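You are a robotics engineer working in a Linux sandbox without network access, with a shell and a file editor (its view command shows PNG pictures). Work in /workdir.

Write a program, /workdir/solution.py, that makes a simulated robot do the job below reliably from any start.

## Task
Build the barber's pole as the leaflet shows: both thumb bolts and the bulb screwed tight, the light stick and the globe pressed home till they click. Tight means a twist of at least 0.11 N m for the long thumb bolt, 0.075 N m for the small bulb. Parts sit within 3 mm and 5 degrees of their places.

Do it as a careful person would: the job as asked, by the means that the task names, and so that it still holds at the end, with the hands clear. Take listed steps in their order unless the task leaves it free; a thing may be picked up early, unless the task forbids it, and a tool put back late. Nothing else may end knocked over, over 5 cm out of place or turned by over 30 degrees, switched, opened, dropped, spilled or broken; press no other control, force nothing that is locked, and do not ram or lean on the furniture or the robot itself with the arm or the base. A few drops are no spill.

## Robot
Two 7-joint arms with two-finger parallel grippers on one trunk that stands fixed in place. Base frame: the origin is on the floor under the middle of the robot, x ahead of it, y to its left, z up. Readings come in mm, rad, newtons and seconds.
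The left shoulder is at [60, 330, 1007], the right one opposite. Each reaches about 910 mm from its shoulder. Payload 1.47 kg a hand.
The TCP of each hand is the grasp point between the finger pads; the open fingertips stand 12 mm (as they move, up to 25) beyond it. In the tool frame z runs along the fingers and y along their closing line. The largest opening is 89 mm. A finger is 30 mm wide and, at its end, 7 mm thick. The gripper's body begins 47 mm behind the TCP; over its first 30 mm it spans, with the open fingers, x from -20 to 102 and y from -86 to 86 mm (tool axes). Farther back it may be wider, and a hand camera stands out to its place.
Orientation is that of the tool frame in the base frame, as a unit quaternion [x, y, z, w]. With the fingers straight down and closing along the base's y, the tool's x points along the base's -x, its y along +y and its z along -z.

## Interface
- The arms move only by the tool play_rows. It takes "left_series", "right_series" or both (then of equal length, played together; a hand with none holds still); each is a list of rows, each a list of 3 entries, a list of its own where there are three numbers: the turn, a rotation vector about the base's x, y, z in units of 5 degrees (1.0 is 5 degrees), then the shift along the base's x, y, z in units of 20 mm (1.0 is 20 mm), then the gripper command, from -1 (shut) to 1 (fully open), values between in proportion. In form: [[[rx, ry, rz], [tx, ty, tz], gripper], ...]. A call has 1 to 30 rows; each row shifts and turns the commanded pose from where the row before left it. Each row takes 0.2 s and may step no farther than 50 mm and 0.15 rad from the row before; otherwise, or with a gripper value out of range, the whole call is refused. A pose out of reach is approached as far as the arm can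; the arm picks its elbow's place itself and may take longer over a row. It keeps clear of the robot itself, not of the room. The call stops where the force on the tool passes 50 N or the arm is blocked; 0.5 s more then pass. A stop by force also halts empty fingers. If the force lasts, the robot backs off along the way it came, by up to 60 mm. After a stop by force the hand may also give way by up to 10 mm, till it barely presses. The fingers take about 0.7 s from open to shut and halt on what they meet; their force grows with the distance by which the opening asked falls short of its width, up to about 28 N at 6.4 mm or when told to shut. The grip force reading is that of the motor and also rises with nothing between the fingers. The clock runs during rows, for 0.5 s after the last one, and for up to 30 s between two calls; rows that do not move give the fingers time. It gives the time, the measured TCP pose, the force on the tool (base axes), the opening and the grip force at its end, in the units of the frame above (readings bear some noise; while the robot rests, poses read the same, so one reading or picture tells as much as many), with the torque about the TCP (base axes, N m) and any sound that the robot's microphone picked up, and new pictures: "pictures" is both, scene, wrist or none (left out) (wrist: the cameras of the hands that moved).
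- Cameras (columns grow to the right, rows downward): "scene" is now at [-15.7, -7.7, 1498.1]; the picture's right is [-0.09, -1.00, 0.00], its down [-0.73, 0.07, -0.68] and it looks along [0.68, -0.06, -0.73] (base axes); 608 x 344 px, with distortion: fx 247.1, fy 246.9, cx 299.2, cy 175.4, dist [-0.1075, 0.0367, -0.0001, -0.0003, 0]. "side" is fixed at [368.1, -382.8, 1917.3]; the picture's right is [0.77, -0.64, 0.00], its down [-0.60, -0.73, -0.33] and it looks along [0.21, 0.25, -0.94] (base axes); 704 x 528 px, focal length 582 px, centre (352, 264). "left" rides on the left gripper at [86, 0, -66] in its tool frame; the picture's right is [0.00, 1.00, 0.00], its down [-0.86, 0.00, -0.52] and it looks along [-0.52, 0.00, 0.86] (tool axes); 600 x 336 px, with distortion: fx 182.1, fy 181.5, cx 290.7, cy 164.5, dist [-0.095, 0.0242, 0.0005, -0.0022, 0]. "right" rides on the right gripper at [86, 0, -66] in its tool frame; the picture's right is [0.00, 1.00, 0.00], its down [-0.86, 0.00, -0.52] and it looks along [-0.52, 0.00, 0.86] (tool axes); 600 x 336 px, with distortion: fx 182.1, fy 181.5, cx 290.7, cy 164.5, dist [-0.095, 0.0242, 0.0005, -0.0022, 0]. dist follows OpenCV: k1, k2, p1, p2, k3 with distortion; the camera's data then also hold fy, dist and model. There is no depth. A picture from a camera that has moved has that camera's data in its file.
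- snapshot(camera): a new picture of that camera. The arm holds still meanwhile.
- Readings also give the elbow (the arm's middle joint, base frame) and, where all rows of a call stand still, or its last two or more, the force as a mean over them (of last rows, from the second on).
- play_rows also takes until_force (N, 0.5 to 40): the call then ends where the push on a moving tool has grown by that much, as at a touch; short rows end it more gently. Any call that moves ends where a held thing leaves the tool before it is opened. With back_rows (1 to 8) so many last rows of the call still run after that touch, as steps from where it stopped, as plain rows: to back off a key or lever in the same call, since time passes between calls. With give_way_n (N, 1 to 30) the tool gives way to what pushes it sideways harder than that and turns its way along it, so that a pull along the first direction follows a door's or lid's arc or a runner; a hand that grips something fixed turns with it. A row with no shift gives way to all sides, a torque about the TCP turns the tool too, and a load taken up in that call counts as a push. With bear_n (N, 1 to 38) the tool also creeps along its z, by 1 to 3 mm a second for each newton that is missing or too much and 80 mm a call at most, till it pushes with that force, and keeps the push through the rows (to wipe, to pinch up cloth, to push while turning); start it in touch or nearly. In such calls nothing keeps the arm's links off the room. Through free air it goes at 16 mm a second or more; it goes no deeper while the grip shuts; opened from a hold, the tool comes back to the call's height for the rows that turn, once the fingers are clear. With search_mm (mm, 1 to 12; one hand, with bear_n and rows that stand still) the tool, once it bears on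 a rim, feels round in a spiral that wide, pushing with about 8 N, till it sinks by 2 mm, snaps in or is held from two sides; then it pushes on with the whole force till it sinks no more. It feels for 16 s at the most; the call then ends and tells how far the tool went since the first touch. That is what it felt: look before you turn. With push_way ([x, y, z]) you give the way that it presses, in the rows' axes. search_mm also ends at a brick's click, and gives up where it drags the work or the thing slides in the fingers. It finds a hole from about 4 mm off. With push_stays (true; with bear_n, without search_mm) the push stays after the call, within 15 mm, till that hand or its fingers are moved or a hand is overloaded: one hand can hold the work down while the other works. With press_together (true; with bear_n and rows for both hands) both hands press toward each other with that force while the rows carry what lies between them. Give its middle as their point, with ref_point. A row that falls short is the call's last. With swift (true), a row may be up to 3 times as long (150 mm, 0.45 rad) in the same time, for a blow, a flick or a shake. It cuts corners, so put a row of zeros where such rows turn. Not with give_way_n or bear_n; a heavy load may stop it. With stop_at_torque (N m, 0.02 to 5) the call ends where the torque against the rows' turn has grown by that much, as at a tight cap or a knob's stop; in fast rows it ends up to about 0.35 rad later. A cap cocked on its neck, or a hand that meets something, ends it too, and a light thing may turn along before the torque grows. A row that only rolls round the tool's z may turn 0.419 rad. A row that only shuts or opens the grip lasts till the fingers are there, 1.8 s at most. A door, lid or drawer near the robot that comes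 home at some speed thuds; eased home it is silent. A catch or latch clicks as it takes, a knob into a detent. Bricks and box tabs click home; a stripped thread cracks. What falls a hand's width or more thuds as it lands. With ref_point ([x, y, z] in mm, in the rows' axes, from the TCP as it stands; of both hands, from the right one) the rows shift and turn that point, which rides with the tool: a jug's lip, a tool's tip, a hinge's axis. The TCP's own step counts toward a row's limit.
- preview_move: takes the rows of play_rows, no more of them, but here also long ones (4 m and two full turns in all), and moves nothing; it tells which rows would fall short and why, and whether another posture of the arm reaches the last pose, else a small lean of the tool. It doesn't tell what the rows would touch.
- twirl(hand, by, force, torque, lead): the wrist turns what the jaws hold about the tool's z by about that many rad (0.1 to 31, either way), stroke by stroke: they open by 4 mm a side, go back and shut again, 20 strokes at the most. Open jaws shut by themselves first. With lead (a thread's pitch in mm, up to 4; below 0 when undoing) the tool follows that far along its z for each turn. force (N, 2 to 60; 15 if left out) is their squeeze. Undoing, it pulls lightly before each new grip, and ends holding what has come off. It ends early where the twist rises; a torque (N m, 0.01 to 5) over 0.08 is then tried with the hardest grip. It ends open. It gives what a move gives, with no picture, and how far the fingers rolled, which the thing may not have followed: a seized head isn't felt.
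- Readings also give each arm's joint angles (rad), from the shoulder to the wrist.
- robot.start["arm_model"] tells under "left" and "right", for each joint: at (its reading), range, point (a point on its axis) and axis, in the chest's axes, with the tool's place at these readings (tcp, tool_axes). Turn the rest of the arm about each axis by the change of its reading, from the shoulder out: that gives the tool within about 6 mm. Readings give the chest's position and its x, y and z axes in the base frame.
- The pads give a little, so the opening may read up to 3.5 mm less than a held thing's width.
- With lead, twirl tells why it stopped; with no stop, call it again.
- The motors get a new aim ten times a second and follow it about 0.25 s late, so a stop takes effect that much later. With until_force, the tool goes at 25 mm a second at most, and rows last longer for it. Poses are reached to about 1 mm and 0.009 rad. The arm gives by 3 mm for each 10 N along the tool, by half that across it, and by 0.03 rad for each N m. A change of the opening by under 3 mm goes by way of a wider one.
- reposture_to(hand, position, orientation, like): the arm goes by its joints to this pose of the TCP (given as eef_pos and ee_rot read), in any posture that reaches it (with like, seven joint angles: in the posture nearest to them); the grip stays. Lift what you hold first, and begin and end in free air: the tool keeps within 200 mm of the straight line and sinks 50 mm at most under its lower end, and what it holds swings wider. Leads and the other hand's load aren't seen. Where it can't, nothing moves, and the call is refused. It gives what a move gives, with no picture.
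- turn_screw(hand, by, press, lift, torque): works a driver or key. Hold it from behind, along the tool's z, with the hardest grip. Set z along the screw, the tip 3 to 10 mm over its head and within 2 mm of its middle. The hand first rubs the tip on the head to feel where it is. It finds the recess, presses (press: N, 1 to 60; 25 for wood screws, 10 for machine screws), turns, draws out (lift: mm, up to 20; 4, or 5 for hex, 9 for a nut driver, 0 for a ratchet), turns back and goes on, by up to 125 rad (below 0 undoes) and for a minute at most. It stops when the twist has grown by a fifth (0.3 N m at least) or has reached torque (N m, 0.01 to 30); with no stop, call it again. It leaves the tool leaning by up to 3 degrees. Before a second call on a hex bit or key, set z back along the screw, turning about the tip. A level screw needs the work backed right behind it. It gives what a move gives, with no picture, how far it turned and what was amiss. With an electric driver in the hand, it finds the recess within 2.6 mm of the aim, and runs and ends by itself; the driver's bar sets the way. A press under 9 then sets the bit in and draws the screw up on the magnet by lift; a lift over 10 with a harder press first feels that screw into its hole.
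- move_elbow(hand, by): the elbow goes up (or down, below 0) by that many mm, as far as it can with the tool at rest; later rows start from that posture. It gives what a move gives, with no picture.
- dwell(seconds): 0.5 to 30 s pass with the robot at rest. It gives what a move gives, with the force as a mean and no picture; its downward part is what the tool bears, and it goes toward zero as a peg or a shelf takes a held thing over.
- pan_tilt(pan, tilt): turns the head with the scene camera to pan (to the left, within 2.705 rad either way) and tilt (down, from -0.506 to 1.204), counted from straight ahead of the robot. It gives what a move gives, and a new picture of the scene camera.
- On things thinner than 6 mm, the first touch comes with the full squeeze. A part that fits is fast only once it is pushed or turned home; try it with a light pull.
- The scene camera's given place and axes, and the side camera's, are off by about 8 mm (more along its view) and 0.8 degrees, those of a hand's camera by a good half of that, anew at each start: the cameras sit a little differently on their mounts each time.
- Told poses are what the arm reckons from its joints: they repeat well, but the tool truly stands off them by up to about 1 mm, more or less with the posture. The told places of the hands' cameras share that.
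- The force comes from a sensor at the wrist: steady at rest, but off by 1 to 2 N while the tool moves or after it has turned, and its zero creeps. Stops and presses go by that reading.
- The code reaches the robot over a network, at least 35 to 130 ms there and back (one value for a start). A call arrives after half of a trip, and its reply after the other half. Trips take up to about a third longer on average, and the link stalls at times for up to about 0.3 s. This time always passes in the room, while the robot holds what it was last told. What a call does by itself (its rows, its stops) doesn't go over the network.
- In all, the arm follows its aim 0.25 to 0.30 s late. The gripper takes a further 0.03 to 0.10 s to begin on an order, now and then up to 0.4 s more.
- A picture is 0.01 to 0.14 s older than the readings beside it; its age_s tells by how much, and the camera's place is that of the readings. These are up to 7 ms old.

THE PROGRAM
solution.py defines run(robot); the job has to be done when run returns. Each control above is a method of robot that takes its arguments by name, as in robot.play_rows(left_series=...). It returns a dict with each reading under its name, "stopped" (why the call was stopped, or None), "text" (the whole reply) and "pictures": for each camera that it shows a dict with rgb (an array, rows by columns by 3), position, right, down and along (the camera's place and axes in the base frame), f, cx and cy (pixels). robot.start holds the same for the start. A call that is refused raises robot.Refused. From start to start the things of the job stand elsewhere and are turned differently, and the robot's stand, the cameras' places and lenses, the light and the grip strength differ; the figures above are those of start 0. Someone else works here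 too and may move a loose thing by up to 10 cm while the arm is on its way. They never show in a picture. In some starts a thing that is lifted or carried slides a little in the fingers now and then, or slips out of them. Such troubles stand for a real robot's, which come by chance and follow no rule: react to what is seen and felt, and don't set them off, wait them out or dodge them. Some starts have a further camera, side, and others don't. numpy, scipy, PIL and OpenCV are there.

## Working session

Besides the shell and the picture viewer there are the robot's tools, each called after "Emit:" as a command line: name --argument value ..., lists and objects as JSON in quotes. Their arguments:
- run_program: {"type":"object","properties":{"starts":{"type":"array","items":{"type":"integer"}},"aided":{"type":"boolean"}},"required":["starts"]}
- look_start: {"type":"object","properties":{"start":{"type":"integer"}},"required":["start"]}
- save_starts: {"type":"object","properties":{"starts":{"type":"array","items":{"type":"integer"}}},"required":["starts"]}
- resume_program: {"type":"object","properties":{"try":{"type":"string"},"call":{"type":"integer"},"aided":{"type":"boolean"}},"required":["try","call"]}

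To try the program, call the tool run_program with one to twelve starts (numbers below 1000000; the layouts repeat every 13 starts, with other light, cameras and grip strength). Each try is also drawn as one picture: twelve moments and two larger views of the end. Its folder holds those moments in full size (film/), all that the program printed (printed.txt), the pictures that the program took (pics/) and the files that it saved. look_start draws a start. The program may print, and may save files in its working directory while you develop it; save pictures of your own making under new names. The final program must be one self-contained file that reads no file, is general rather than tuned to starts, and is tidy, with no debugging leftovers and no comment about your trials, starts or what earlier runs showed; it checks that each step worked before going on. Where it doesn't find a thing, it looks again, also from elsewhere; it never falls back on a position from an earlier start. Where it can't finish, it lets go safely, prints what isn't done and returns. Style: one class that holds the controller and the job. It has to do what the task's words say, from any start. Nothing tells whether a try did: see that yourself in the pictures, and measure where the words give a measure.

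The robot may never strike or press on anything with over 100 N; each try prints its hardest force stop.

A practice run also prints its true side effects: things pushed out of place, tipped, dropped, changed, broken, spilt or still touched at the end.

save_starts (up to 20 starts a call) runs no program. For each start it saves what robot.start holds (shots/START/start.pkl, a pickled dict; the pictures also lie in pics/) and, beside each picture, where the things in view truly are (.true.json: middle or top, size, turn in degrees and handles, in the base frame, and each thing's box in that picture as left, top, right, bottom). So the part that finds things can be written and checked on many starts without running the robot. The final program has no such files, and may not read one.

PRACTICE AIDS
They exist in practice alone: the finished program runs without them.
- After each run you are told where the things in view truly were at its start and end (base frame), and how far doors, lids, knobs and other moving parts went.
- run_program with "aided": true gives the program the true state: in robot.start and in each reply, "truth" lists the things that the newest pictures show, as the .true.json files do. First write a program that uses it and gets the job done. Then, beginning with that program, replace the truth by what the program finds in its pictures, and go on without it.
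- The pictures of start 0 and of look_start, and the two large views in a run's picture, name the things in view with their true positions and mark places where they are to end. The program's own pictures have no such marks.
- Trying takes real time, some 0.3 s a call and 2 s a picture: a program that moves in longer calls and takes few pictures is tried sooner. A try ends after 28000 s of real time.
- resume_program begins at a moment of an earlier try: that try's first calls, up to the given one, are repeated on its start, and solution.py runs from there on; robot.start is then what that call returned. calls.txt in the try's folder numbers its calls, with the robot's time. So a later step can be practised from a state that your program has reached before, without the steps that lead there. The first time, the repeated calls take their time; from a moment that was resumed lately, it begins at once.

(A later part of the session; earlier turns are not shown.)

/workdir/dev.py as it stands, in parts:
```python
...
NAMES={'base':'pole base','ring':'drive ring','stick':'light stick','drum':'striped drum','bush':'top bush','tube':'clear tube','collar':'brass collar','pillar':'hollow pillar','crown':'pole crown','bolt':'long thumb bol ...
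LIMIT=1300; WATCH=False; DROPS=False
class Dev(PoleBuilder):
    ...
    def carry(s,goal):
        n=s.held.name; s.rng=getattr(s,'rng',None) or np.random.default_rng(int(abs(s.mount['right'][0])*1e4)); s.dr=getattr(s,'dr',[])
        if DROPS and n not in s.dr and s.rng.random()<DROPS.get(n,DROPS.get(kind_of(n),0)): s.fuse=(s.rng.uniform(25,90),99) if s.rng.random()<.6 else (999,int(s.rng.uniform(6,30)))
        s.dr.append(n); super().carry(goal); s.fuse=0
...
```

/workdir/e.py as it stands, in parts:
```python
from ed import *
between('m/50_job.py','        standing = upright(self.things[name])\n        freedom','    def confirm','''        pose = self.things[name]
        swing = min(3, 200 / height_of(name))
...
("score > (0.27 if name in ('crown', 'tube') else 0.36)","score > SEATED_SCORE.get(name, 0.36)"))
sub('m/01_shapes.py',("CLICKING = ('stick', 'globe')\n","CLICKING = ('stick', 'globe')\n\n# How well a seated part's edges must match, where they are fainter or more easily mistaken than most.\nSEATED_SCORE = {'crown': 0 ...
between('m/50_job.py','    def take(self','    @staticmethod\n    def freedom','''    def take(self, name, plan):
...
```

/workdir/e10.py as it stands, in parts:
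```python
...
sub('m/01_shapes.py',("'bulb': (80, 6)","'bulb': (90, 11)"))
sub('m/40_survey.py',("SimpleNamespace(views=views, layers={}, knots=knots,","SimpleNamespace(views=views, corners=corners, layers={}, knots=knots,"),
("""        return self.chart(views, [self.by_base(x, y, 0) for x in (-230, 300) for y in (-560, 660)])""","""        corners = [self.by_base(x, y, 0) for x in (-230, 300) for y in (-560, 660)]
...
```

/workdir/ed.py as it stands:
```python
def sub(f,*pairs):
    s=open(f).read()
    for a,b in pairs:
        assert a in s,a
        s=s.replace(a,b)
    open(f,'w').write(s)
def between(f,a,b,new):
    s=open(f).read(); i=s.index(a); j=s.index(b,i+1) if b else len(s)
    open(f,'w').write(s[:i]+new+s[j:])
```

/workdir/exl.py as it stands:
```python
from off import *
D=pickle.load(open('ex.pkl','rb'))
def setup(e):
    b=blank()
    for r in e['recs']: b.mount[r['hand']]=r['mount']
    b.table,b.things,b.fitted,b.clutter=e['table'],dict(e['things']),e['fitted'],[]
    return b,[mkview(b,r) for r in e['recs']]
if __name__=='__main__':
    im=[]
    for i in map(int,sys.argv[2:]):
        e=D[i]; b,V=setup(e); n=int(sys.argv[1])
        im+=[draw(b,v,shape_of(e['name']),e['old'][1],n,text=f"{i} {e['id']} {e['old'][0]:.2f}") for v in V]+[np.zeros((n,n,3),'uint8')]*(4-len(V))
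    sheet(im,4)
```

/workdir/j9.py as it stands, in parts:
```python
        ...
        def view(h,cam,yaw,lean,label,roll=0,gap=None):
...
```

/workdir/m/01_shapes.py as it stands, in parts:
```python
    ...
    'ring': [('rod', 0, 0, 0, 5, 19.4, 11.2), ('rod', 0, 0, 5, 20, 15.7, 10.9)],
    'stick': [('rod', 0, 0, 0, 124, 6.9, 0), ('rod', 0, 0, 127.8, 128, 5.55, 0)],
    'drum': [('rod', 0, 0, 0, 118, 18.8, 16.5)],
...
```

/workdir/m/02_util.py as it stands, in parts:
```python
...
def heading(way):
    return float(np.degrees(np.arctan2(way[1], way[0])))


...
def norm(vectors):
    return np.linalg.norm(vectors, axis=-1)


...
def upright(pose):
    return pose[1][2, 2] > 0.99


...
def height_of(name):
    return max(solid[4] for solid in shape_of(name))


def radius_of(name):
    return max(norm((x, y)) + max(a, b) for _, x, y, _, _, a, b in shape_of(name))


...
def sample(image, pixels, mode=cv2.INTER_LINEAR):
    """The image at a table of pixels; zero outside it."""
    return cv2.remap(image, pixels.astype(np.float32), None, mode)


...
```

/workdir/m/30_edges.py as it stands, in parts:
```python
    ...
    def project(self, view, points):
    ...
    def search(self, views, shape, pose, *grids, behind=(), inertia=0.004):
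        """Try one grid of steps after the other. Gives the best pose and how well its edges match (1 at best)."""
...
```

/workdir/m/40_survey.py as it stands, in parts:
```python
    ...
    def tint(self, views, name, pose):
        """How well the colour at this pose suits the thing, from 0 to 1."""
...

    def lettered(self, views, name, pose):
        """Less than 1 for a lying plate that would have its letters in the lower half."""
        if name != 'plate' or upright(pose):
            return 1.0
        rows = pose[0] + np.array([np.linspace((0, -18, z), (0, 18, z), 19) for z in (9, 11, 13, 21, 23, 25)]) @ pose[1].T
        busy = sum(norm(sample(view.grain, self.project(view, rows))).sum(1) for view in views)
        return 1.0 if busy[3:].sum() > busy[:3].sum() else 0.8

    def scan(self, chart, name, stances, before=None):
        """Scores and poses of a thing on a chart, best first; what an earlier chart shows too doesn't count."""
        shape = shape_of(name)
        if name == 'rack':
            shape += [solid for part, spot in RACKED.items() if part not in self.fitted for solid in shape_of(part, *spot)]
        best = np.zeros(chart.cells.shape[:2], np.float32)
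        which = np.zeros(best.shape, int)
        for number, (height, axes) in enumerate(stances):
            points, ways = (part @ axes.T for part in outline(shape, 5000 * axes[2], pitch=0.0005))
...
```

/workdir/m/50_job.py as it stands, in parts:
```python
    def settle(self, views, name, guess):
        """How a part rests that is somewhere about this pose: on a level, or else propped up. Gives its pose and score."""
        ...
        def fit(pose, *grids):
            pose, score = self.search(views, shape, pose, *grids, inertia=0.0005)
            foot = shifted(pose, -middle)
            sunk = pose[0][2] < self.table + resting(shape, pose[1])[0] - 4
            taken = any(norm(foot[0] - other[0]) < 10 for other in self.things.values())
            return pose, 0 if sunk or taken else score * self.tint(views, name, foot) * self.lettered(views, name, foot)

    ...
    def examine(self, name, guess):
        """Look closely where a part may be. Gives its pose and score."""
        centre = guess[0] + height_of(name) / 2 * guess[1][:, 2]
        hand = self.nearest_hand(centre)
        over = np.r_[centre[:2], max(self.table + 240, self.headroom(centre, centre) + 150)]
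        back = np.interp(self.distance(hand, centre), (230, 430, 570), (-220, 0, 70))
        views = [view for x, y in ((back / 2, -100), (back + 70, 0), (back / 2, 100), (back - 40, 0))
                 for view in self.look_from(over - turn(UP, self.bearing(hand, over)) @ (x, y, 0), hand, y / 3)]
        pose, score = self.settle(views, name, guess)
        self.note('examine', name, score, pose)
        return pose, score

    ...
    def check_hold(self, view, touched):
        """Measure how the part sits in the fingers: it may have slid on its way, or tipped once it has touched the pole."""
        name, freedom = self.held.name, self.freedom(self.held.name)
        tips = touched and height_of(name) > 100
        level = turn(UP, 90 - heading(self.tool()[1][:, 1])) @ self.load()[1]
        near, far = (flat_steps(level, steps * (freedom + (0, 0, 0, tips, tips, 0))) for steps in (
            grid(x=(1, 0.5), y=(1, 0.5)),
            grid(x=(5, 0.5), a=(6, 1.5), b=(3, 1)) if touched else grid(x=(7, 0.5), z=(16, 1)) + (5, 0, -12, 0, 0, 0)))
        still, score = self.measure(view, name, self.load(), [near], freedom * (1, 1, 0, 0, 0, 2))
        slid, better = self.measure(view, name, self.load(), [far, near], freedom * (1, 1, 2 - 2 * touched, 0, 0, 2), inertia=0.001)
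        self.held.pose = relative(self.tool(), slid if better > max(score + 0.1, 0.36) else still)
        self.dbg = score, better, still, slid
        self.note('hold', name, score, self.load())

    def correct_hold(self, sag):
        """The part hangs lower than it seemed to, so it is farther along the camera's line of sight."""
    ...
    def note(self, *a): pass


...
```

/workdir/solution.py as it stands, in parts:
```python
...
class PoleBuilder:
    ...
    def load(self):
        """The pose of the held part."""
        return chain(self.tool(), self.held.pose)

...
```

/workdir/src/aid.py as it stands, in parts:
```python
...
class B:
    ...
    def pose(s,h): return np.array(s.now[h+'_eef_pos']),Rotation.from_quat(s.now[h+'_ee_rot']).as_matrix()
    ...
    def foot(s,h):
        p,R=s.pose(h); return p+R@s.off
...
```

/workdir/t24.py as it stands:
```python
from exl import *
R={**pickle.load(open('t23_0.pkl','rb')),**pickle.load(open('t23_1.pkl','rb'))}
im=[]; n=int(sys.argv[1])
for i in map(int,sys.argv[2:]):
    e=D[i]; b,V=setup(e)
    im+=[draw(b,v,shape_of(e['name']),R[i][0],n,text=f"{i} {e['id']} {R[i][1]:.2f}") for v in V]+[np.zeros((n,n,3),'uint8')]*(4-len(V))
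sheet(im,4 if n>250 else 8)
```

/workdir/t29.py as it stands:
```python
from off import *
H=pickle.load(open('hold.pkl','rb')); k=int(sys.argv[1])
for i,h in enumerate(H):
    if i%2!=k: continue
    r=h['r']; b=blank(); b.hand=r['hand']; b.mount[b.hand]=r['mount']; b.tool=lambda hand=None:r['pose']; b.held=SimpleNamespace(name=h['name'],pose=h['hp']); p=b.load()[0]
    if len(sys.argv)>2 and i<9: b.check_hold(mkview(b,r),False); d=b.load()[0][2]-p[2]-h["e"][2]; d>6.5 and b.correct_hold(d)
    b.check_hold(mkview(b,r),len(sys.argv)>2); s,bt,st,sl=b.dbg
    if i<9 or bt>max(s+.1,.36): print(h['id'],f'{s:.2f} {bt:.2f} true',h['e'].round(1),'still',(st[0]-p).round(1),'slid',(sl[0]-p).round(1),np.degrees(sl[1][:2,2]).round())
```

View /workdir/v/a.png

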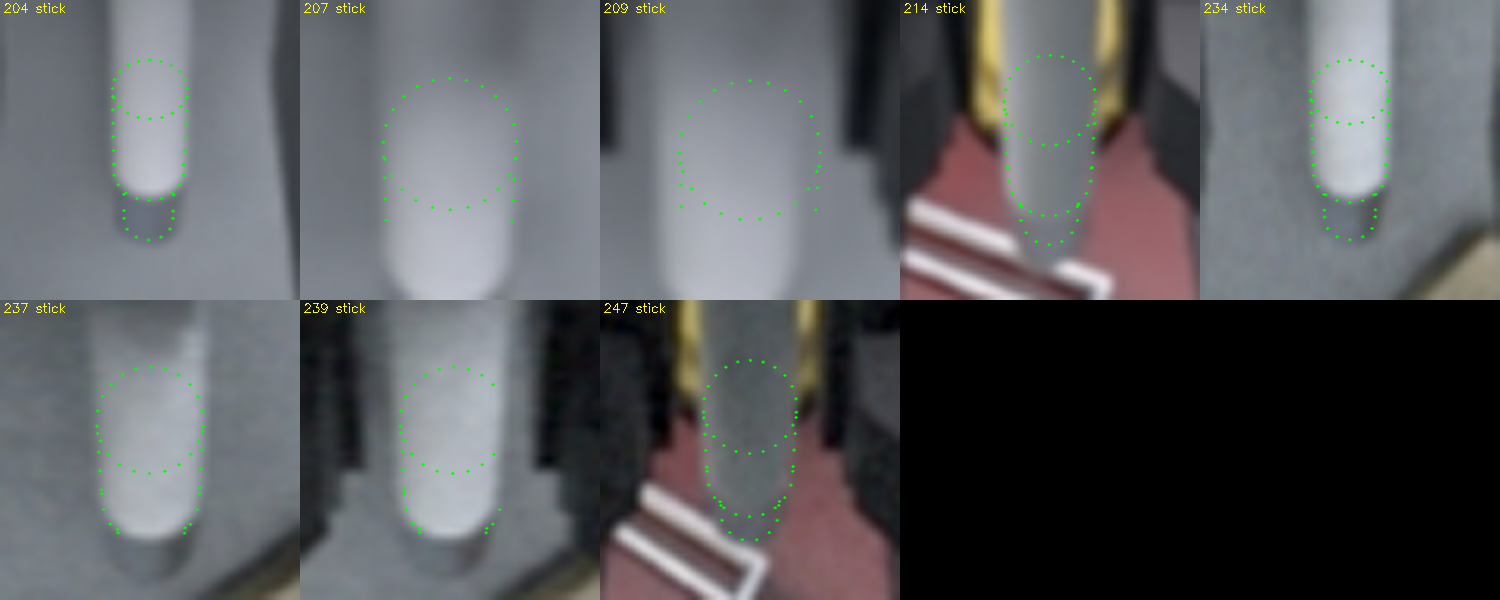

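```bash
cd /workdir && python - <<'E'
from ed import *
sub('m/01_shapes.py',("[('rod', 0, 0, 0, 124, 6.9, 0), ('rod', 0, 0, 127.8","[('rod', 0, 0, 16, 124, 6.9, 0), ('rod', 0, 0, 0, 8, 6.3, 0), ('rod', 0, 0, 127.8"))
E
cat > t23.py <<'E'
from exl import *
k=int(sys.argv[1]); R={}; seen=set()
for i,e in enumerate(D):
    T=e['T']; m=lambda p:p[0]+p[1][:,2]*height_of(e['name'])/2
    if not T or not re.search(sys.argv[2],e['name']): continue
    g=norm(m(e['pose'])-T['centre']); key=(e['id'].split(':')[0],e['name'],round(T['centre'][0]/20),round(T['centre'][1]/20),g>45)
    if g>45 and e['old'][0]<0.2 or key in seen: continue
    seen.add(key)
    if len(seen)%2!=k: continue
    b,V=setup(e); p,s=b.settle(V,e['name'],e['pose']); R[i]=p,s
    print(i,e['id'],f"g{g:.0f} t{T['tilt']} y{T['yaw']:.0f} old {e['old'][0]:.2f} {norm(m(e['old'][1])-T['centre']):.0f} new {s:.2f} {norm(m(p)-T['centre']):.0f} tilt {np.degrees(np.arccos(p[1][2,2].clip(-1,1))):.0f} az {heading(p[1][:,2]):.0f}/{heading(e['old'][1][1][:,2]):.0f}",flush=True)
pickle.dump(R,open(f't23_{k}.pkl','wb'))
E
(python t29.py 0 > o0 & python t29.py 1 > o1; wait); cat o0 o1 | grep stick;  (python t29.py 0 1 > o0 & python t29.py 1 1 > o1; wait); cat o0 o1 | grep stick
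time (python t23.py 0 'stick|plate|globe' > o0 & python t23.py 1 'stick|plate|globe' > o1; wait); sort -k3,3 o0 o1
```

```text
027:82:166 stick 0.15 0.31 true [ -9.3   0.5 -21. ] still [-1.1 -1.7 -0. ] slid [-12.8   3.6 -17.3] [-0. -0.]
027:69:163 stick 0.18 0.36 true [ 1.4 -1.3  1.9] still [-0.6 -2.3  0. ] slid [-11.9   2.3 -27.3] [-0.  0.]
027:82:166 stick 0.25 0.27 true [ -9.3   0.5 -21. ] still [-16.2   3.9 -21. ] slid [-16.    6.5 -20.9] [-0. -2.]
145 109:1001 globe g5 t81 y-117 old 0.48 3 new 0.48 2 tilt 82 az -24/-24
162 110:887 globe g7 t161 y-125 old 0.55 2 new 0.61 2 tilt 161 az 82/76
163 110:924 globe g4 t81 y97 old 0.42 3 new 0.46 1 tilt 82 az 5/2
188 111:1149 globe g2 t123 y-54 old 0.62 2 new 0.63 2 tilt 123 az -24/-23
189 111:1183 globe g29 t122 y-51 old 0.44 1 new 0.46 1 tilt 125 az 10/10
190 111:1217 globe g46 t161 y-48 old 0.43 7 new 0.15 25 tilt 144 az 156/75
191 111:1254 globe g11 t82 y58 old 0.45 1 new 0.44 2 tilt 82 az -4/-5
202 112:718 globe g8 t144 y143 old 0.55 1 new 0.55 1 tilt 144 az -107/-107
273 115:1061 globe g2 t0 y-152 old 0.69 2 new 0.69 2 tilt 0 az 0/0
60 61:1992 globe g6 t144 y-5 old 0.47 7 new 0.55 1 tilt 144 az 146/72
108 101:621 plate g16 t0 y-91 old 0.41 19 new 0.48 39 tilt 0 az 0/-106
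109 101:824 plate g15 t0 y-59 old 0.39 16 new 0.59 1 tilt 0 az 0/175
111 104:849 plate g4 t0 y-69 old 0.56 3 new 0.63 1 tilt 0 az 0/91
113 106:597 plate g11 t0 y-92 old 0.48 13 new 0.49 13 tilt 0 az 0/-81
114 106:810 plate g2 t0 y-64 old 0.59 2 new 0.66 1 tilt 0 az 0/40
146 109:1062 plate g244 t90 y-91 old 0.49 243 new 0.49 243 tilt 0 az 0/0
147 109:1123 plate g2 t90 y-91 old 0.68 2 new 0.68 2 tilt 90 az -1/179
165 110:1422 plate g221 t0 y-97 old 0.47 221 new 0.47 221 tilt 0 az 0/0
192 111:1402 plate g1 t0 y-87 old 0.62 2 new 0.62 2 tilt 0 az 0/0
203 112:774 plate g154 t0 y-93 old 0.50 152 new 0.50 152 tilt 0 az 0/0
274 115:1118 plate g216 t90 y-75 old 0.45 213 new 0.45 213 tilt 0 az 0/0
116 108:105 stick g1 t0 y-115 old 0.24 11 new 0.23 2 tilt 0 az -80/0
123 108:235 stick g83 t0 y-115 old 0.26 72 new 0.23 71 tilt 0 az 0/0
130 109:225 stick g1 t0 y-79 old 0.59 0 new 0.57 1 tilt 0 az 0/-100
171 111:199 stick g1 t90 y14 old 0.57 2 new 0.42 16 tilt 90 az -76/104
2 60:232 stick g9 t90 y169 old 0.46 9 new 0.41 2 tilt 90 az 79/77
65 62:277 stick g2 t0 y-135 old 0.63 1 new 0.57 1 tilt 0 az 0/0
7 61:229 stick g2 t90 y-150 old 0.56 2 new 0.43 15 tilt 90 az -61/119
73 63:326 stick g10 t90 y-44 old 0.46 3 new 0.35 1 tilt 90 az 46/-133
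75 63:381 stick g16 t90 y-31 old 0.43 28 new 0.34 14 tilt 88 az -127/-129
81 66:272 stick g1 t90 y-143 old 0.55 2 new 0.42 1 tilt 90 az 127/127
real	1m54.284s
user	3m31.272s
sys	0m10.716s
```

```bash
cd /workdir && python - <<'E'
from ed import *
sub('m/01_shapes.py',("[('rod', 0, 0, 16, 124, 6.9, 0), ('rod', 0, 0, 0, 8, 6.3, 0), ('rod', 0, 0, 127.8","[('rod', 0, 0, 0, 124, 6.9, 0), ('rod', 0, 0, 127.8"))
E
python - <<'E'
from exl import *
for i in (147,171,2,7,73,81):
    e=D[i]; b,V=setup(e); p=e['old'][1]; H=height_of(e['name']); w=18 if H<50 else 3
    Z=np.arange(2,34,3) if H<50 else np.r_[-6,2,6,10,14,22,106,114,118,122,126,134]
    rows=p[0]+np.array([np.linspace((0,-w,z),(0,w,z),19) for z in Z])@p[1].T
    print(i); 
    for v in V[:4 if H<50 else 0]: print(sample(v.image,b.project(v,rows)).mean((1,2)).round(1),norm(sample(v.grain,b.project(v,rows))).mean(1).round(1))
    print(np.median([sample(v.image,b.project(v,rows)).mean((1,2)) for v in V],0))
E
```

```text
147
[0.6 0.6 0.6 0.6 0.6 0.7 1.  1.  0.9 0.8 0.7] [0.6 0.1 0.7 0.4 0.3 0.8 0.6 0.3 0.8 0.4 0.3]
[0.7 0.7 0.7 0.7 0.8 1.  1.3 1.2 1.  0.9 1. ] [0.4 0.2 0.6 0.3 0.4 0.9 0.4 0.6 0.7 0.2 0.6]
[1.3 1.4 1.3 1.2 1.2 1.3 1.4 1.4 1.1 0.9 1. ] [0.6 0.5 0.9 0.8 0.2 0.7 0.3 0.6 0.8 0.3 0.6]
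[1.9 2.1 2.1 2.2 2.2 2.2 2.2 2.2 2.2 2.1 1.8] [0.8 0.4 0.5 0.4 0.1 0.  0.1 0.  0.1 0.4 0.9]
[1.01 1.01 0.99 0.97 0.97 1.13 1.35 1.3  1.04 0.91 0.97]
171
[0.91 1.15 1.25 1.26 1.25 1.66 1.68 1.68 1.69 1.7  1.71 1.09]
2
[0.73 0.97 0.98 1.12 1.29 1.38 1.48 1.49 1.46 1.4  1.33 0.47]
7
[0.97 1.28 1.38 1.43 1.45 1.8  1.84 1.8  1.8  1.76 1.73 1.07]
73
[1.02 1.62 1.61 1.61 1.6  1.57 1.5  1.29 1.32 1.29 0.94 0.71]
81
[1.01 1.34 1.36 1.39 1.41 1.63 1.74 1.76 1.77 1.77 1.79 0.36]
```

```bash
cd /workdir && python - <<'E'
from ed import *
between('m/40_survey.py',"    def lettered(","    def scan(self, chart,",'''    def right_way_round(self, views, name, pose):
        """Tells the ends of a lying stick or plate apart: both get brighter a little above the foot."""
        if name not in ('stick', 'plate') or upright(pose):
            return True
        half, top = 0.6 * radius_of(name), height_of(name)
        rows = pose[0] + np.array([np.linspace((0, -half, z), (0, half, z), 15) for z in (11, 22, top - 22, top - 11)]) @ pose[1].T
        return sum(sample(view.image, self.project(view, rows)).mean((1, 2)) @ (-1, 1, -1, 1) for view in views) > 0

''')
sub('m/50_job.py',("""            return pose, 0 if sunk or taken else score * self.tint(views, name, foot) * self.lettered(views, name, foot)""",
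"""            likely = self.tint(views, name, foot) * (1 if self.right_way_round(views, name, foot) else 0.75)
            return pose, 0 if sunk or taken else score * likely"""))
E
(python t23.py 0 'stick|plate' > o0 & python t23.py 1 'stick|plate' > o1; wait); sort -k3,3 o0 o1 | grep t90; python t23.py 0 globe >/dev/null & python t23.py 1 globe > /dev/null; wait; python t24.py 200 190 189 191; bash ll.sh 030 111 1158 1168 | cut -c1-150
```

```text
146 109:1062 plate g244 t90 y-91 old 0.49 243 new 0.49 243 tilt 0 az 0/0
147 109:1123 plate g2 t90 y-91 old 0.68 2 new 0.68 2 tilt 90 az 179/179
274 115:1118 plate g216 t90 y-75 old 0.45 213 new 0.45 213 tilt 0 az 0/0
171 111:199 stick g1 t90 y14 old 0.57 2 new 0.57 2 tilt 90 az 104/104
2 60:232 stick g9 t90 y169 old 0.46 9 new 0.52 2 tilt 90 az 79/77
7 61:229 stick g2 t90 y-150 old 0.56 2 new 0.55 2 tilt 90 az 119/119
73 63:326 stick g10 t90 y-44 old 0.46 3 new 0.47 2 tilt 90 az 45/-133
75 63:381 stick g16 t90 y-31 old 0.43 28 new 0.36 14 tilt 88 az -127/-129
81 66:272 stick g1 t90 y-143 old 0.55 2 new 0.55 2 tilt 90 az 127/127
1158 r [782.2 -217.3 771.8] F [-0.1 -0.1 0.2] gap 53.8 20.2 
1159 hold globe 0.00 [755.8 -205.5 788.1] tilt [42.3 -18.9] yaw 155.6 C[780.0, -216.0, 769.0] t123
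1160 r [782.1 -216.8 831.2] F [0 -0.1 -0.2] gap 53.8 20.2 foot [59.7 -163.2 107.2] C[780.0, -216.0, 829.0] t123 
1161 r [782.3 -217 1102] F [-0.2 -0.1 0] gap 53.8 20.2 foot [55.8 -164 368.5] C[781.0, -216.0, 1099.0] t106 
1162  r repo [559.6 110.2 1100.6] F [0.3 0.3 -0.4] gap 53.8 19.3 foot [-169.5 149.9 344.7] C[560.0, 111.0, 1098.0] t66 
1163 r {u10} [559.3 110.1 843.2] F [-0.3 0.2 0] gap 53.8 19.5 foot [-169.8 149.9 87.3] C[560.0, 111.0, 841.0] t66 
1164 r {u3} [559.9 110.7 770.1] F [0.1 -0.1 -0.2] gap 53.8 19.9 foot [-169.2 150.4 14.2] C[561.0, 111.0, 767.0] t68 STOP
1165 MOVED white globe [561 111 767] [590 117 771] tilt 128 tcp [559.9 110.7 770.2]
1165 r [559.9 110.7 770.2] F [0.1 0 0] gap 60.1 0.2 
1166 MOVED white globe [590 117 771] [586 97 769] tilt 122 tcp [559.3 110.3 814.7]
1166 r [559.3 110.3 814.7] F [0.1 -0.1 -0.2] gap 59.7 0.1 
1167 r [559.3 110.1 1067.5] F [0 -0.2 -0.2] gap 59.7 0.1 
1168  r repo [509.3 -329.7 1086.9] F [0 -0.3 -0.1] gap 59.7 0.1 
```

View /workdir/v/a.png

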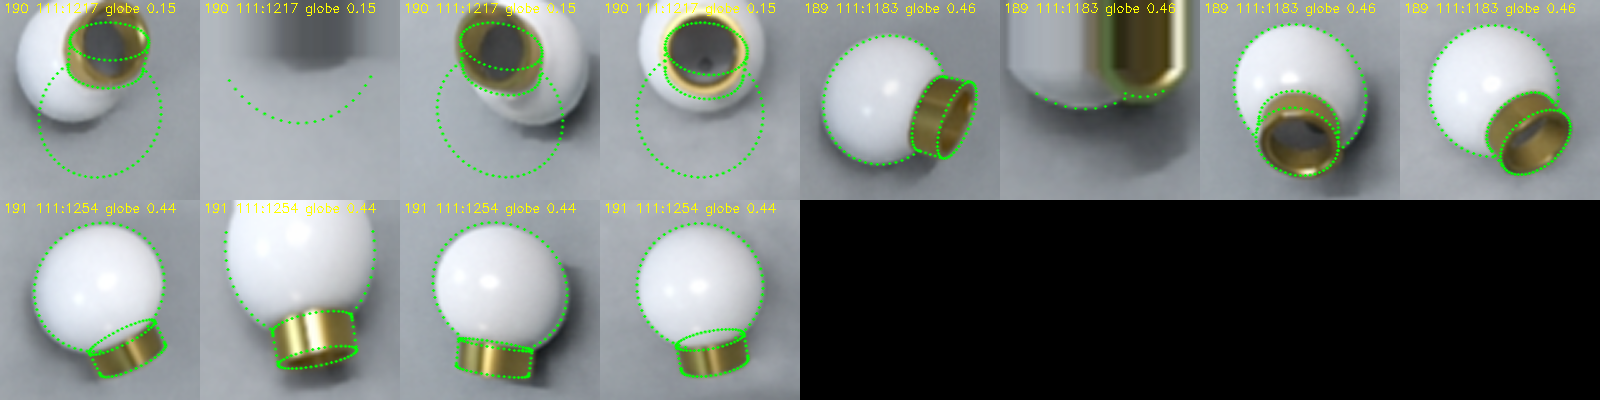

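```bash
cd /workdir && python - <<'E'
from ed import *
sub('m/50_job.py',("(back + 70, 0), (back / 2, 100), (back - 40, 0))","(back + 35, 0), (back / 2, 100), (back - 65, 0))"),("        self.dbg = score, better, still, slid\n",""),("self.note('hold', name, score, self.load())\n\n    def correct","self.note('hold', name, score, self.load())\n\n    def correct"))
sub('dev.py',("s.fuse=(s.rng.uniform(25,90),99) if s.rng.random()<.6 else (999,int(s.rng.uniform(6,30)))","s.fuse=(999,int(s.rng.uniform(4,14))) if s.rng.random()<.75 else (999,int(s.rng.uniform(14,30)))"))
E
cat m/*.py dev.py | sed "s/DROPS=False/DROPS={'ring':.4,'drum':.4,'bush':.4,'tube':.4,'collar':.3,'crown':.5,'stick':.3,'pillar':.2,'bolt 2':.9,'bulb':.3,'globe':.8,'plate':1}/; s/LIMIT=1300/LIMIT=2500/" > solution.py && python -c "import solution"
```

```text
(no output)
```

Emit:
run_program --starts '[116,117,118,119,120,121,122,113]' --aided true

```text
start 116: the program ran to its end; ended at 3240 s after 2217 calls; force stops 0; side effects: bp globe on the floor; picture: runs/031_start116/film.png
truly, at the start (base frame, mm): drive ring middle [616.0, 284.0, 750.0], turned -88.0 degrees; striped drum middle [539.0, 42.0, 799.0], turned 72.0 degrees; top bush middle [634.0, 219.0, 748.0], turned -159.0 degrees; clear tube middle [821.0, 310.0, 815.0], turned -84.0 degrees; brass collar middle [572.0, 118.0, 749.0], turned -75.0 degrees; hollow pillar middle [710.0, -333.0, 820.0], turned -115.0 degrees; hollow pillar middle [688.0, -380.0, 820.0], turned -115.0 degrees; pole crown middle [727.0, 113.0, 759.0], turned 131.0 degrees; name plate middle [685.0, -229.0, 766.0], turned -115.0 degrees; light stick middle [630.0, -353.0, 813.0], turned -115.0 degrees; long thumb bolt middle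 [754.0, -239.0, 835.0], turned -115.0 degrees; long thumb bolt middle [732.0, -286.0, 835.0], turned -115.0 degrees; small bulb middle [580.0, -68.0, 761.0], turned 43.0 degrees; white globe middle [545.0, -232.0, 772.0], turned 153.0 degrees; pole parts stand middle [691.0, -296.0, 774.0], turned -115.0 degrees
truly, at the end (base frame, mm): drive ring middle [700.0, -40.0, 793.0], turned -109.0 degrees; striped drum middle [701.0, -40.0, 847.0], turned 69.0 degrees; top bush middle [701.0, -40.0, 909.0], turned 180.0 degrees; clear tube middle [703.0, -40.0, 852.0], turned -112.0 degrees; brass collar middle [701.0, -40.0, 785.0], turned -87.0 degrees; hollow pillar middle [704.0, -84.0, 855.0], turned -31.0 degrees; hollow pillar middle [700.0, 5.0, 855.0], turned -110.0 degrees; pole crown middle [707.0, -40.0, 939.0], turned 99.0 degrees; name plate middle [629.0, -94.0, 757.0], turned 131.0 degrees; light stick middle [700.0, -40.0, 847.0], turned -89.0 degrees; long thumb bolt middle [696.0, -87.0, 870.0], turned 159.0 degrees; long thumb bolt middle [700.0, 5.0, 869.0], turned -80.0 degrees; small bulb middle [560.0, 109.0, 761.0], turned 61.0 degrees; white globe middle [139.0, -600.0, 32.0], turned -180.0 degrees; pop screen middle [660.0, 496.0, 824.0], turned -90.0 degrees; pole parts stand middle [691.0, -296.0, 774.0], turned -115.0 degrees
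d bush
d tube
d crown
d bolt 2
the bulb does not go into its place
the bulb does not go into its place
the bulb does not go into its place
the bulb does not go into its place
the bulb does not go into its place
too many bulb
the globe is not where it was
the globe is not to be seen
d plate
the plate does not go into its place
Stopped: the plate could not be fitted. Not done: fit the bulb, fit the globe, fit the plate, tighten the bulb
end {'tube': 13, 'bolt 2': 13, 'bulb': 375, 'plate': 79}

start 117: the program ran to its end; ended at 2091 s after 1233 calls; force stops 0; side effects: bp sign on the floor; picture: runs/031_start117/film.png
truly, at the start (base frame, mm): drive ring middle [808.0, 61.0, 750.0], turned -63.0 degrees; striped drum middle [782.0, 293.0, 799.0], turned 36.0 degrees; top bush middle [585.0, 223.0, 748.0], turned 89.0 degrees; clear tube middle [571.0, 105.0, 815.0], turned 90.0 degrees; brass collar middle [579.0, 309.0, 749.0], turned 114.0 degrees; hollow pillar middle [714.0, -345.0, 820.0], turned -77.0 degrees; hollow pillar middle [726.0, -395.0, 820.0], turned -77.0 degrees; pole crown middle [573.0, -36.0, 759.0], turned -82.0 degrees; name plate middle [631.0, -278.0, 766.0], turned -77.0 degrees; light stick middle [664.0, -410.0, 813.0], turned -77.0 degrees; long thumb bolt middle [691.0, -243.0, 835.0], turned -77.0 degrees; long thumb bolt middle [703.0, -294.0, 835.0], turned -77.0 degrees; small bulb middle [588.0, -164.0, 761.0], turned -116.0 degrees; white globe middle [743.0, -527.0, 772.0], turned 67.0 degrees; pole parts stand middle [676.0, -327.0, 774.0], turned -77.0 degrees; pole base middle [700.0, -90.0, 769.0], turned -90.0 degrees
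truly, at the end (base frame, mm): drive ring middle [699.0, -89.0, 793.0], turned -95.0 degrees; striped drum middle [699.0, -89.0, 847.0], turned 6.0 degrees; top bush middle [699.0, -89.0, 908.0], turned 72.0 degrees; clear tube middle [699.0, -89.0, 851.0], turned 80.0 degrees; brass collar middle [698.0, -89.0, 785.0], turned 84.0 degrees; hollow pillar middle [698.0, -135.0, 855.0], turned 69.0 degrees; hollow pillar middle [700.0, -44.0, 855.0], turned -81.0 degrees; pole crown middle [698.0, -89.0, 939.0], turned -92.0 degrees; name plate middle [25.0, 610.0, 2.0], turned -159.0 degrees; light stick middle [699.0, -89.0, 847.0], turned -50.0 degrees; long thumb bolt middle [822.0, -119.0, 747.0], turned -65.0 degrees; long thumb bolt middle [700.0, -44.0, 869.0], turned -83.0 degrees; small bulb middle [698.0, -89.0, 966.0], turned -116.0 degrees; white globe middle [698.0, -89.0, 976.0], turned 115.0 degrees; pop screen middle [660.0, 446.0, 824.0], turned -90.0 degrees; square post middle [690.0, 504.0, 819.0], turned -90.0 degrees
d bush
d bolt 2
the bolt 2 is not to be seen
d bulb
d globe
d plate
the plate slipped from the fingers
the plate slipped from the fingers
Stopped: there is no way to take the plate. Not done: fit the bolt 2, fit the plate, tighten the bolt 2
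end {'bolt 2': 13, 'bulb': 16}

start 118: the program ran to its end; ended at 2620 s after 1627 calls; force stops 0; side effects: none; picture: runs/031_start118/film.png
truly, at the start (base frame, mm): drive ring middle [660.0, 352.0, 750.0], turned 75.0 degrees; striped drum middle [915.0, 311.0, 799.0], turned -173.0 degrees; top bush middle [579.0, 66.0, 748.0], turned 120.0 degrees; clear tube middle [740.0, 280.0, 815.0], turned 66.0 degrees; brass collar middle [557.0, 202.0, 749.0], turned 122.0 degrees; hollow pillar middle [721.0, -392.0, 820.0], turned -106.0 degrees; hollow pillar middle [706.0, -442.0, 820.0], turned -106.0 degrees; pole crown middle [693.0, 168.0, 759.0], turned 161.0 degrees; name plate middle [681.0, -293.0, 766.0], turned -106.0 degrees; light stick middle [645.0, -424.0, 813.0], turned -106.0 degrees; long thumb bolt middle [750.0, -292.0, 835.0], turned -106.0 degrees; long thumb bolt middle [735.0, -342.0, 835.0], turned -106.0 degrees; small bulb middle [620.0, -183.0, 761.0], turned -99.0 degrees; white globe middle [750.0, -178.0, 772.0], turned -9.0 degrees; pomade tin lid middle [132.0, -550.0, 1127.0], turned 180.0 degrees; pomade tin middle [132.0, -550.0, 1119.0], turned -180.0 degrees
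truly, at the end (base frame, mm): drive ring middle [700.0, -40.0, 793.0], turned 25.0 degrees; striped drum middle [700.0, -39.0, 847.0], turned 167.0 degrees; top bush middle [700.0, -40.0, 908.0], turned 121.0 degrees; clear tube middle [700.0, -40.0, 851.0], turned 39.0 degrees; brass collar middle [700.0, -40.0, 785.0], turned 102.0 degrees; hollow pillar middle [700.0, -85.0, 855.0], turned -39.0 degrees; hollow pillar middle [700.0, 5.0, 855.0], turned 21.0 degrees; pole crown middle [700.0, -40.0, 939.0], turned 89.0 degrees; name plate middle [655.0, -40.0, 793.0], turned -91.0 degrees; light stick middle [700.0, -40.0, 847.0], turned -79.0 degrees; long thumb bolt middle [700.0, -85.0, 869.0], turned -80.0 degrees; long thumb bolt middle [700.0, 5.0, 869.0], turned -54.0 degrees; small bulb middle [700.0, -40.0, 966.0], turned -25.0 degrees; white globe middle [700.0, -40.0, 976.0], turned -5.0 degrees; pop screen middle [660.0, 496.0, 824.0], turned -90.0 degrees; pole parts stand middle [696.0, -358.0, 774.0], turned -106.0 degrees
d ring
the ring is not where it was
d drum
d tube
the pillar 1 slipped from the fingers
the pillar 1 does not go into its place
d bolt 2
the bulb is not where it was
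d bulb
d globe
d plate
end {'ring': 17, 'drum': 13, 'tube': 13, 'pillar 1': 87, 'bolt 2': 13, 'bulb': 25, 'globe': 17}

start 119: the program ran to its end; ended at 1844 s after 1024 calls; force stops 0; side effects: none; picture: runs/031_start119/film.png
truly, at the start (base frame, mm): drive ring middle [608.0, 335.0, 750.0], turned 22.0 degrees; striped drum middle [700.0, 300.0, 799.0], turned -157.0 degrees; top bush middle [547.0, 141.0, 748.0], turned 40.0 degrees; clear tube middle [698.0, 407.0, 815.0], turned 150.0 degrees; brass collar middle [542.0, 233.0, 749.0], turned -74.0 degrees; hollow pillar middle [714.0, -310.0, 820.0], turned -96.0 degrees; hollow pillar middle [709.0, -362.0, 820.0], turned -96.0 degrees; pole crown middle [706.0, 158.0, 759.0], turned -157.0 degrees; name plate middle [657.0, -220.0, 766.0], turned -96.0 degrees; light stick middle [646.0, -356.0, 813.0], turned -96.0 degrees; long thumb bolt middle [724.0, -207.0, 835.0], turned -96.0 degrees; long thumb bolt middle [719.0, -259.0, 835.0], turned -96.0 degrees; small bulb middle [847.0, -191.0, 761.0], turned -31.0 degrees; white globe middle [561.0, -149.0, 772.0], turned 134.0 degrees; pole parts stand middle [684.0, -281.0, 774.0], turned -96.0 degrees; pole base middle [700.0, 10.0, 769.0], turned -90.0 degrees
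truly, at the end (base frame, mm): drive ring middle [700.0, 10.0, 793.0], turned -9.0 degrees; striped drum middle [700.0, 11.0, 847.0], turned 172.0 degrees; top bush middle [700.0, 10.0, 908.0], turned 30.0 degrees; clear tube middle [700.0, 9.0, 851.0], turned 110.0 degrees; brass collar middle [700.0, 10.0, 785.0], turned -74.0 degrees; hollow pillar middle [700.0, -36.0, 855.0], turned -41.0 degrees; hollow pillar middle [700.0, 55.0, 855.0], turned -90.0 degrees; pole crown middle [700.0, 10.0, 939.0], turned -90.0 degrees; name plate middle [655.0, 10.0, 793.0], turned -90.0 degrees; light stick middle [700.0, 10.0, 847.0], turned -60.0 degrees; long thumb bolt middle [700.0, -35.0, 869.0], turned -43.0 degrees; long thumb bolt middle [700.0, 55.0, 869.0], turned -73.0 degrees; small bulb middle [700.0, 10.0, 966.0], turned 50.0 degrees; white globe middle [700.0, 10.0, 976.0], turned 154.0 degrees; pop screen middle [660.0, 546.0, 824.0], turned -90.0 degrees; pole parts stand middle [684.0, -281.0, 774.0], turned -96.0 degrees
the ring is not where it was
d ring
d bush
the crown slipped from the fingers
d bolt 2
d bulb
d globe
d plate
end {'ring': 15, 'pillar 1': 14, 'bolt 2': 13, 'bulb': 14}

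start 120: the program ran to its end; ended at 487 s after 275 calls; force stops 0; side effects: none; picture: runs/031_start120/film.png
truly, at the start (base frame, mm): drive ring middle [573.0, 279.0, 750.0], turned -13.0 degrees; striped drum middle [569.0, -5.0, 799.0], turned 164.0 degrees; top bush middle [749.0, 462.0, 748.0], turned -93.0 degrees; clear tube middle [592.0, 167.0, 815.0], turned 81.0 degrees; brass collar middle [675.0, 323.0, 749.0], turned -176.0 degrees; hollow pillar middle [734.0, -291.0, 820.0], turned -90.0 degrees; hollow pillar middle [734.0, -343.0, 820.0], turned -90.0 degrees; pole crown middle [712.0, 172.0, 759.0], turned -25.0 degrees; name plate middle [668.0, -207.0, 766.0], turned -90.0 degrees; light stick middle [670.0, -343.0, 813.0], turned -90.0 degrees; long thumb bolt middle [734.0, -187.0, 835.0], turned -90.0 degrees; long thumb bolt middle [734.0, -239.0, 835.0], turned -90.0 degrees; small bulb middle [867.0, -238.0, 761.0], turned -153.0 degrees; white globe middle [567.0, -163.0, 772.0], turned 97.0 degrees; pole parts stand middle [701.0, -265.0, 774.0], turned -90.0 degrees; pole base middle [700.0, 10.0, 769.0], turned -90.0 degrees
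truly, at the end (base frame, mm): drive ring middle [620.0, 71.0, 750.0], turned 37.0 degrees; striped drum middle [569.0, -6.0, 799.0], turned 163.0 degrees; top bush middle [749.0, 462.0, 748.0], turned -93.0 degrees; clear tube middle [592.0, 167.0, 815.0], turned 82.0 degrees; brass collar middle [675.0, 323.0, 749.0], turned -176.0 degrees; hollow pillar middle [734.0, -291.0, 820.0], turned -90.0 degrees; hollow pillar middle [734.0, -343.0, 820.0], turned -90.0 degrees; pole crown middle [712.0, 172.0, 759.0], turned -25.0 degrees; name plate middle [668.0, -207.0, 766.0], turned -90.0 degrees; light stick middle [670.0, -343.0, 813.0], turned -90.0 degrees; long thumb bolt middle [734.0, -187.0, 835.0], turned -90.0 degrees; long thumb bolt middle [734.0, -239.0, 835.0], turned -90.0 degrees; small bulb middle [867.0, -238.0, 761.0], turned -153.0 degrees; white globe middle [567.0, -163.0, 772.0], turned 97.0 degrees; pop screen middle [660.0, 546.0, 824.0], turned -90.0 degrees; pole parts stand middle [701.0, -265.0, 774.0], turned -90.0 degrees
d ring
the way is not free
the ring is not between the fingers
the way is not free
the ring is not between the fingers
Stopped: too many ring. Not done: fit the ring, fit the stick, fit the drum, fit the bush, fit the tube, fit the collar, fit the pillar 1, fit the pillar 2, fit the crown, fit the bolt 1, fit the bolt 2, fit the bulb, fit the globe, fit the plate, tighten the bolt 1, tighten the bolt 2, tighten the bulb
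end {}

start 121: the program ran to its end; ended at 1030 s after 511 calls; force stops 0; side effects: none; picture: runs/031_start121/film.png
truly, at the start (base frame, mm): drive ring middle [781.0, -158.0, 750.0], turned -112.0 degrees; striped drum middle [822.0, -266.0, 799.0], turned 97.0 degrees; top bush middle [732.0, -223.0, 748.0], turned 77.0 degrees; clear tube middle [636.0, -227.0, 815.0], turned -133.0 degrees; brass collar middle [728.0, -48.0, 749.0], turned -68.0 degrees; hollow pillar middle [285.0, -576.0, 820.0], turned -131.0 degrees; hollow pillar middle [251.0, -615.0, 820.0], turned -131.0 degrees; pole crown middle [727.0, -370.0, 759.0], turned -12.0 degrees; name plate middle [289.0, -469.0, 766.0], turned -131.0 degrees; light stick middle [202.0, -573.0, 813.0], turned -131.0 degrees; long thumb bolt middle [352.0, -497.0, 835.0], turned -131.0 degrees; long thumb bolt middle [318.0, -536.0, 835.0], turned -131.0 degrees; small bulb middle [402.0, -719.0, 761.0], turned -117.0 degrees; white globe middle [499.0, -309.0, 772.0], turned -90.0 degrees; pole base middle [537.0, -453.0, 769.0], turned -135.0 degrees; pole parts stand middle [277.0, -534.0, 774.0], turned -131.0 degrees
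truly, at the end (base frame, mm): drive ring middle [520.0, -439.0, 797.0], turned 43.0 degrees; striped drum middle [823.0, -267.0, 799.0], turned 97.0 degrees; top bush middle [731.0, -222.0, 748.0], turned 75.0 degrees; clear tube middle [636.0, -227.0, 815.0], turned -133.0 degrees; brass collar middle [728.0, -48.0, 749.0], turned -68.0 degrees; hollow pillar middle [285.0, -576.0, 820.0], turned -131.0 degrees; hollow pillar middle [251.0, -615.0, 820.0], turned -131.0 degrees; pole crown middle [727.0, -370.0, 759.0], turned -12.0 degrees; name plate middle [289.0, -469.0, 766.0], turned -131.0 degrees; light stick middle [202.0, -573.0, 813.0], turned -131.0 degrees; long thumb bolt middle [352.0, -497.0, 835.0], turned -131.0 degrees; long thumb bolt middle [318.0, -536.0, 835.0], turned -131.0 degrees; small bulb middle [402.0, -719.0, 761.0], turned -117.0 degrees; white globe middle [499.0, -309.0, 772.0], turned -90.0 degrees; pole base middle [537.0, -453.0, 769.0], turned -135.0 degrees
d ring
the ring is not where it was
the ring is not where it was
Stopped: the ring is not to be seen. Not done: fit the ring, fit the stick, fit the drum, fit the bush, fit the tube, fit the collar, fit the pillar 1, fit the pillar 2, fit the crown, fit the bolt 1, fit the bolt 2, fit the bulb, fit the globe, fit the plate, tighten the bolt 1, tighten the bolt 2, tighten the bulb
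end {'ring': 27}

start 122: the program ran to its end; ended at 1476 s after 808 calls; force stops 0; side effects: none; picture: runs/031_start122/film.png
truly, at the start (base frame, mm): drive ring middle [649.0, -129.0, 750.0], turned -35.0 degrees; striped drum middle [538.0, 166.0, 799.0], turned -66.0 degrees; top bush middle [554.0, 321.0, 748.0], turned -30.0 degrees; clear tube middle [807.0, 436.0, 815.0], turned 110.0 degrees; brass collar middle [632.0, 332.0, 749.0], turned 94.0 degrees; hollow pillar middle [739.0, -300.0, 820.0], turned -80.0 degrees; hollow pillar middle [749.0, -351.0, 820.0], turned -80.0 degrees; pole crown middle [670.0, 188.0, 759.0], turned 147.0 degrees; name plate middle [660.0, -229.0, 766.0], turned -80.0 degrees; light stick middle [686.0, -363.0, 813.0], turned -80.0 degrees; long thumb bolt middle [721.0, -198.0, 835.0], turned -80.0 degrees; long thumb bolt middle [730.0, -249.0, 835.0], turned -80.0 degrees; small bulb middle [559.0, -34.0, 761.0], turned -8.0 degrees; white globe middle [862.0, -90.0, 772.0], turned 129.0 degrees; pomade tin middle [132.0, -500.0, 1119.0], turned 180.0 degrees; pole base middle [700.0, 10.0, 769.0], turned -90.0 degrees
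truly, at the end (base frame, mm): drive ring middle [699.0, 10.0, 793.0], turned -35.0 degrees; striped drum middle [700.0, 10.0, 847.0], turned -76.0 degrees; top bush middle [700.0, 10.0, 908.0], turned -54.0 degrees; clear tube middle [700.0, 9.0, 851.0], turned 69.0 degrees; brass collar middle [700.0, 10.0, 785.0], turned 65.0 degrees; hollow pillar middle [700.0, -36.0, 855.0], turned -40.0 degrees; hollow pillar middle [700.0, 55.0, 855.0], turned -79.0 degrees; pole crown middle [700.0, 10.0, 939.0], turned 90.0 degrees; name plate middle [655.0, 10.0, 793.0], turned -91.0 degrees; light stick middle [700.0, 10.0, 847.0], turned -49.0 degrees; long thumb bolt middle [700.0, -35.0, 869.0], turned -71.0 degrees; long thumb bolt middle [700.0, 55.0, 869.0], turned -71.0 degrees; small bulb middle [700.0, 10.0, 966.0], turned -9.0 degrees; white globe middle [700.0, 10.0, 976.0], turned 155.0 degrees; pop screen middle [660.0, 546.0, 824.0], turned -90.0 degrees; pole parts stand middle [702.0, -280.0, 774.0], turned -80.0 degrees
d bush
d bolt 2
d globe
d plate
end {'bolt 2': 13}

start 113: the program ran to its end; ended at 1896 s after 1139 calls; force stops 0; side effects: none; picture: runs/031_start113/film.png
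truly, at the start (base frame, mm): drive ring middle [593.0, 316.0, 750.0], turned -179.0 degrees; striped drum middle [567.0, 177.0, 799.0], turned 166.0 degrees; top bush middle [578.0, 90.0, 748.0], turned 152.0 degrees; clear tube middle [540.0, 248.0, 815.0], turned -116.0 degrees; brass collar middle [694.0, 442.0, 749.0], turned 21.0 degrees; hollow pillar middle [738.0, -226.0, 820.0], turned -86.0 degrees; hollow pillar middle [741.0, -278.0, 820.0], turned -86.0 degrees; pole crown middle [717.0, 204.0, 759.0], turned -67.0 degrees; name plate middle [666.0, -147.0, 766.0], turned -86.0 degrees; light stick middle [678.0, -283.0, 813.0], turned -86.0 degrees; long thumb bolt middle [730.0, -122.0, 835.0], turned -86.0 degrees; long thumb bolt middle [734.0, -174.0, 835.0], turned -86.0 degrees; small bulb middle [876.0, -269.0, 761.0], turned 171.0 degrees; white globe middle [723.0, -442.0, 772.0], turned -6.0 degrees; pole base middle [700.0, 10.0, 769.0], turned -90.0 degrees; pole parts stand middle [703.0, -202.0, 774.0], turned -86.0 degrees
truly, at the end (base frame, mm): drive ring middle [700.0, 9.0, 793.0], turned -119.0 degrees; striped drum middle [699.0, 9.0, 847.0], turned 150.0 degrees; top bush middle [699.0, 10.0, 908.0], turned 146.0 degrees; clear tube middle [700.0, 10.0, 851.0], turned -126.0 degrees; brass collar middle [700.0, 9.0, 785.0], turned -41.0 degrees; hollow pillar middle [700.0, -35.0, 855.0], turned -43.0 degrees; hollow pillar middle [700.0, 55.0, 855.0], turned -89.0 degrees; pole crown middle [700.0, 10.0, 939.0], turned -90.0 degrees; name plate middle [655.0, 10.0, 793.0], turned -90.0 degrees; light stick middle [700.0, 10.0, 847.0], turned -60.0 degrees; long thumb bolt middle [700.0, -35.0, 869.0], turned -114.0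 degrees; long thumb bolt middle [700.0, 55.0, 869.0], turned -70.0 degrees; small bulb middle [700.0, 10.0, 966.0], turned -159.0 degrees; white globe middle [700.0, 10.0, 976.0], turned 39.0 degrees; pop screen middle [660.0, 546.0, 824.0], turned -90.0 degrees; pole parts stand middle [703.0, -202.0, 774.0], turned -86.0 degrees
d drum
d collar
d bolt 2
d globe
d plate
the plate does not go into its place
the plate is not between the fingers
end {'drum': 13, 'collar': 13, 'bolt 2': 13, 'plate': 90}
```

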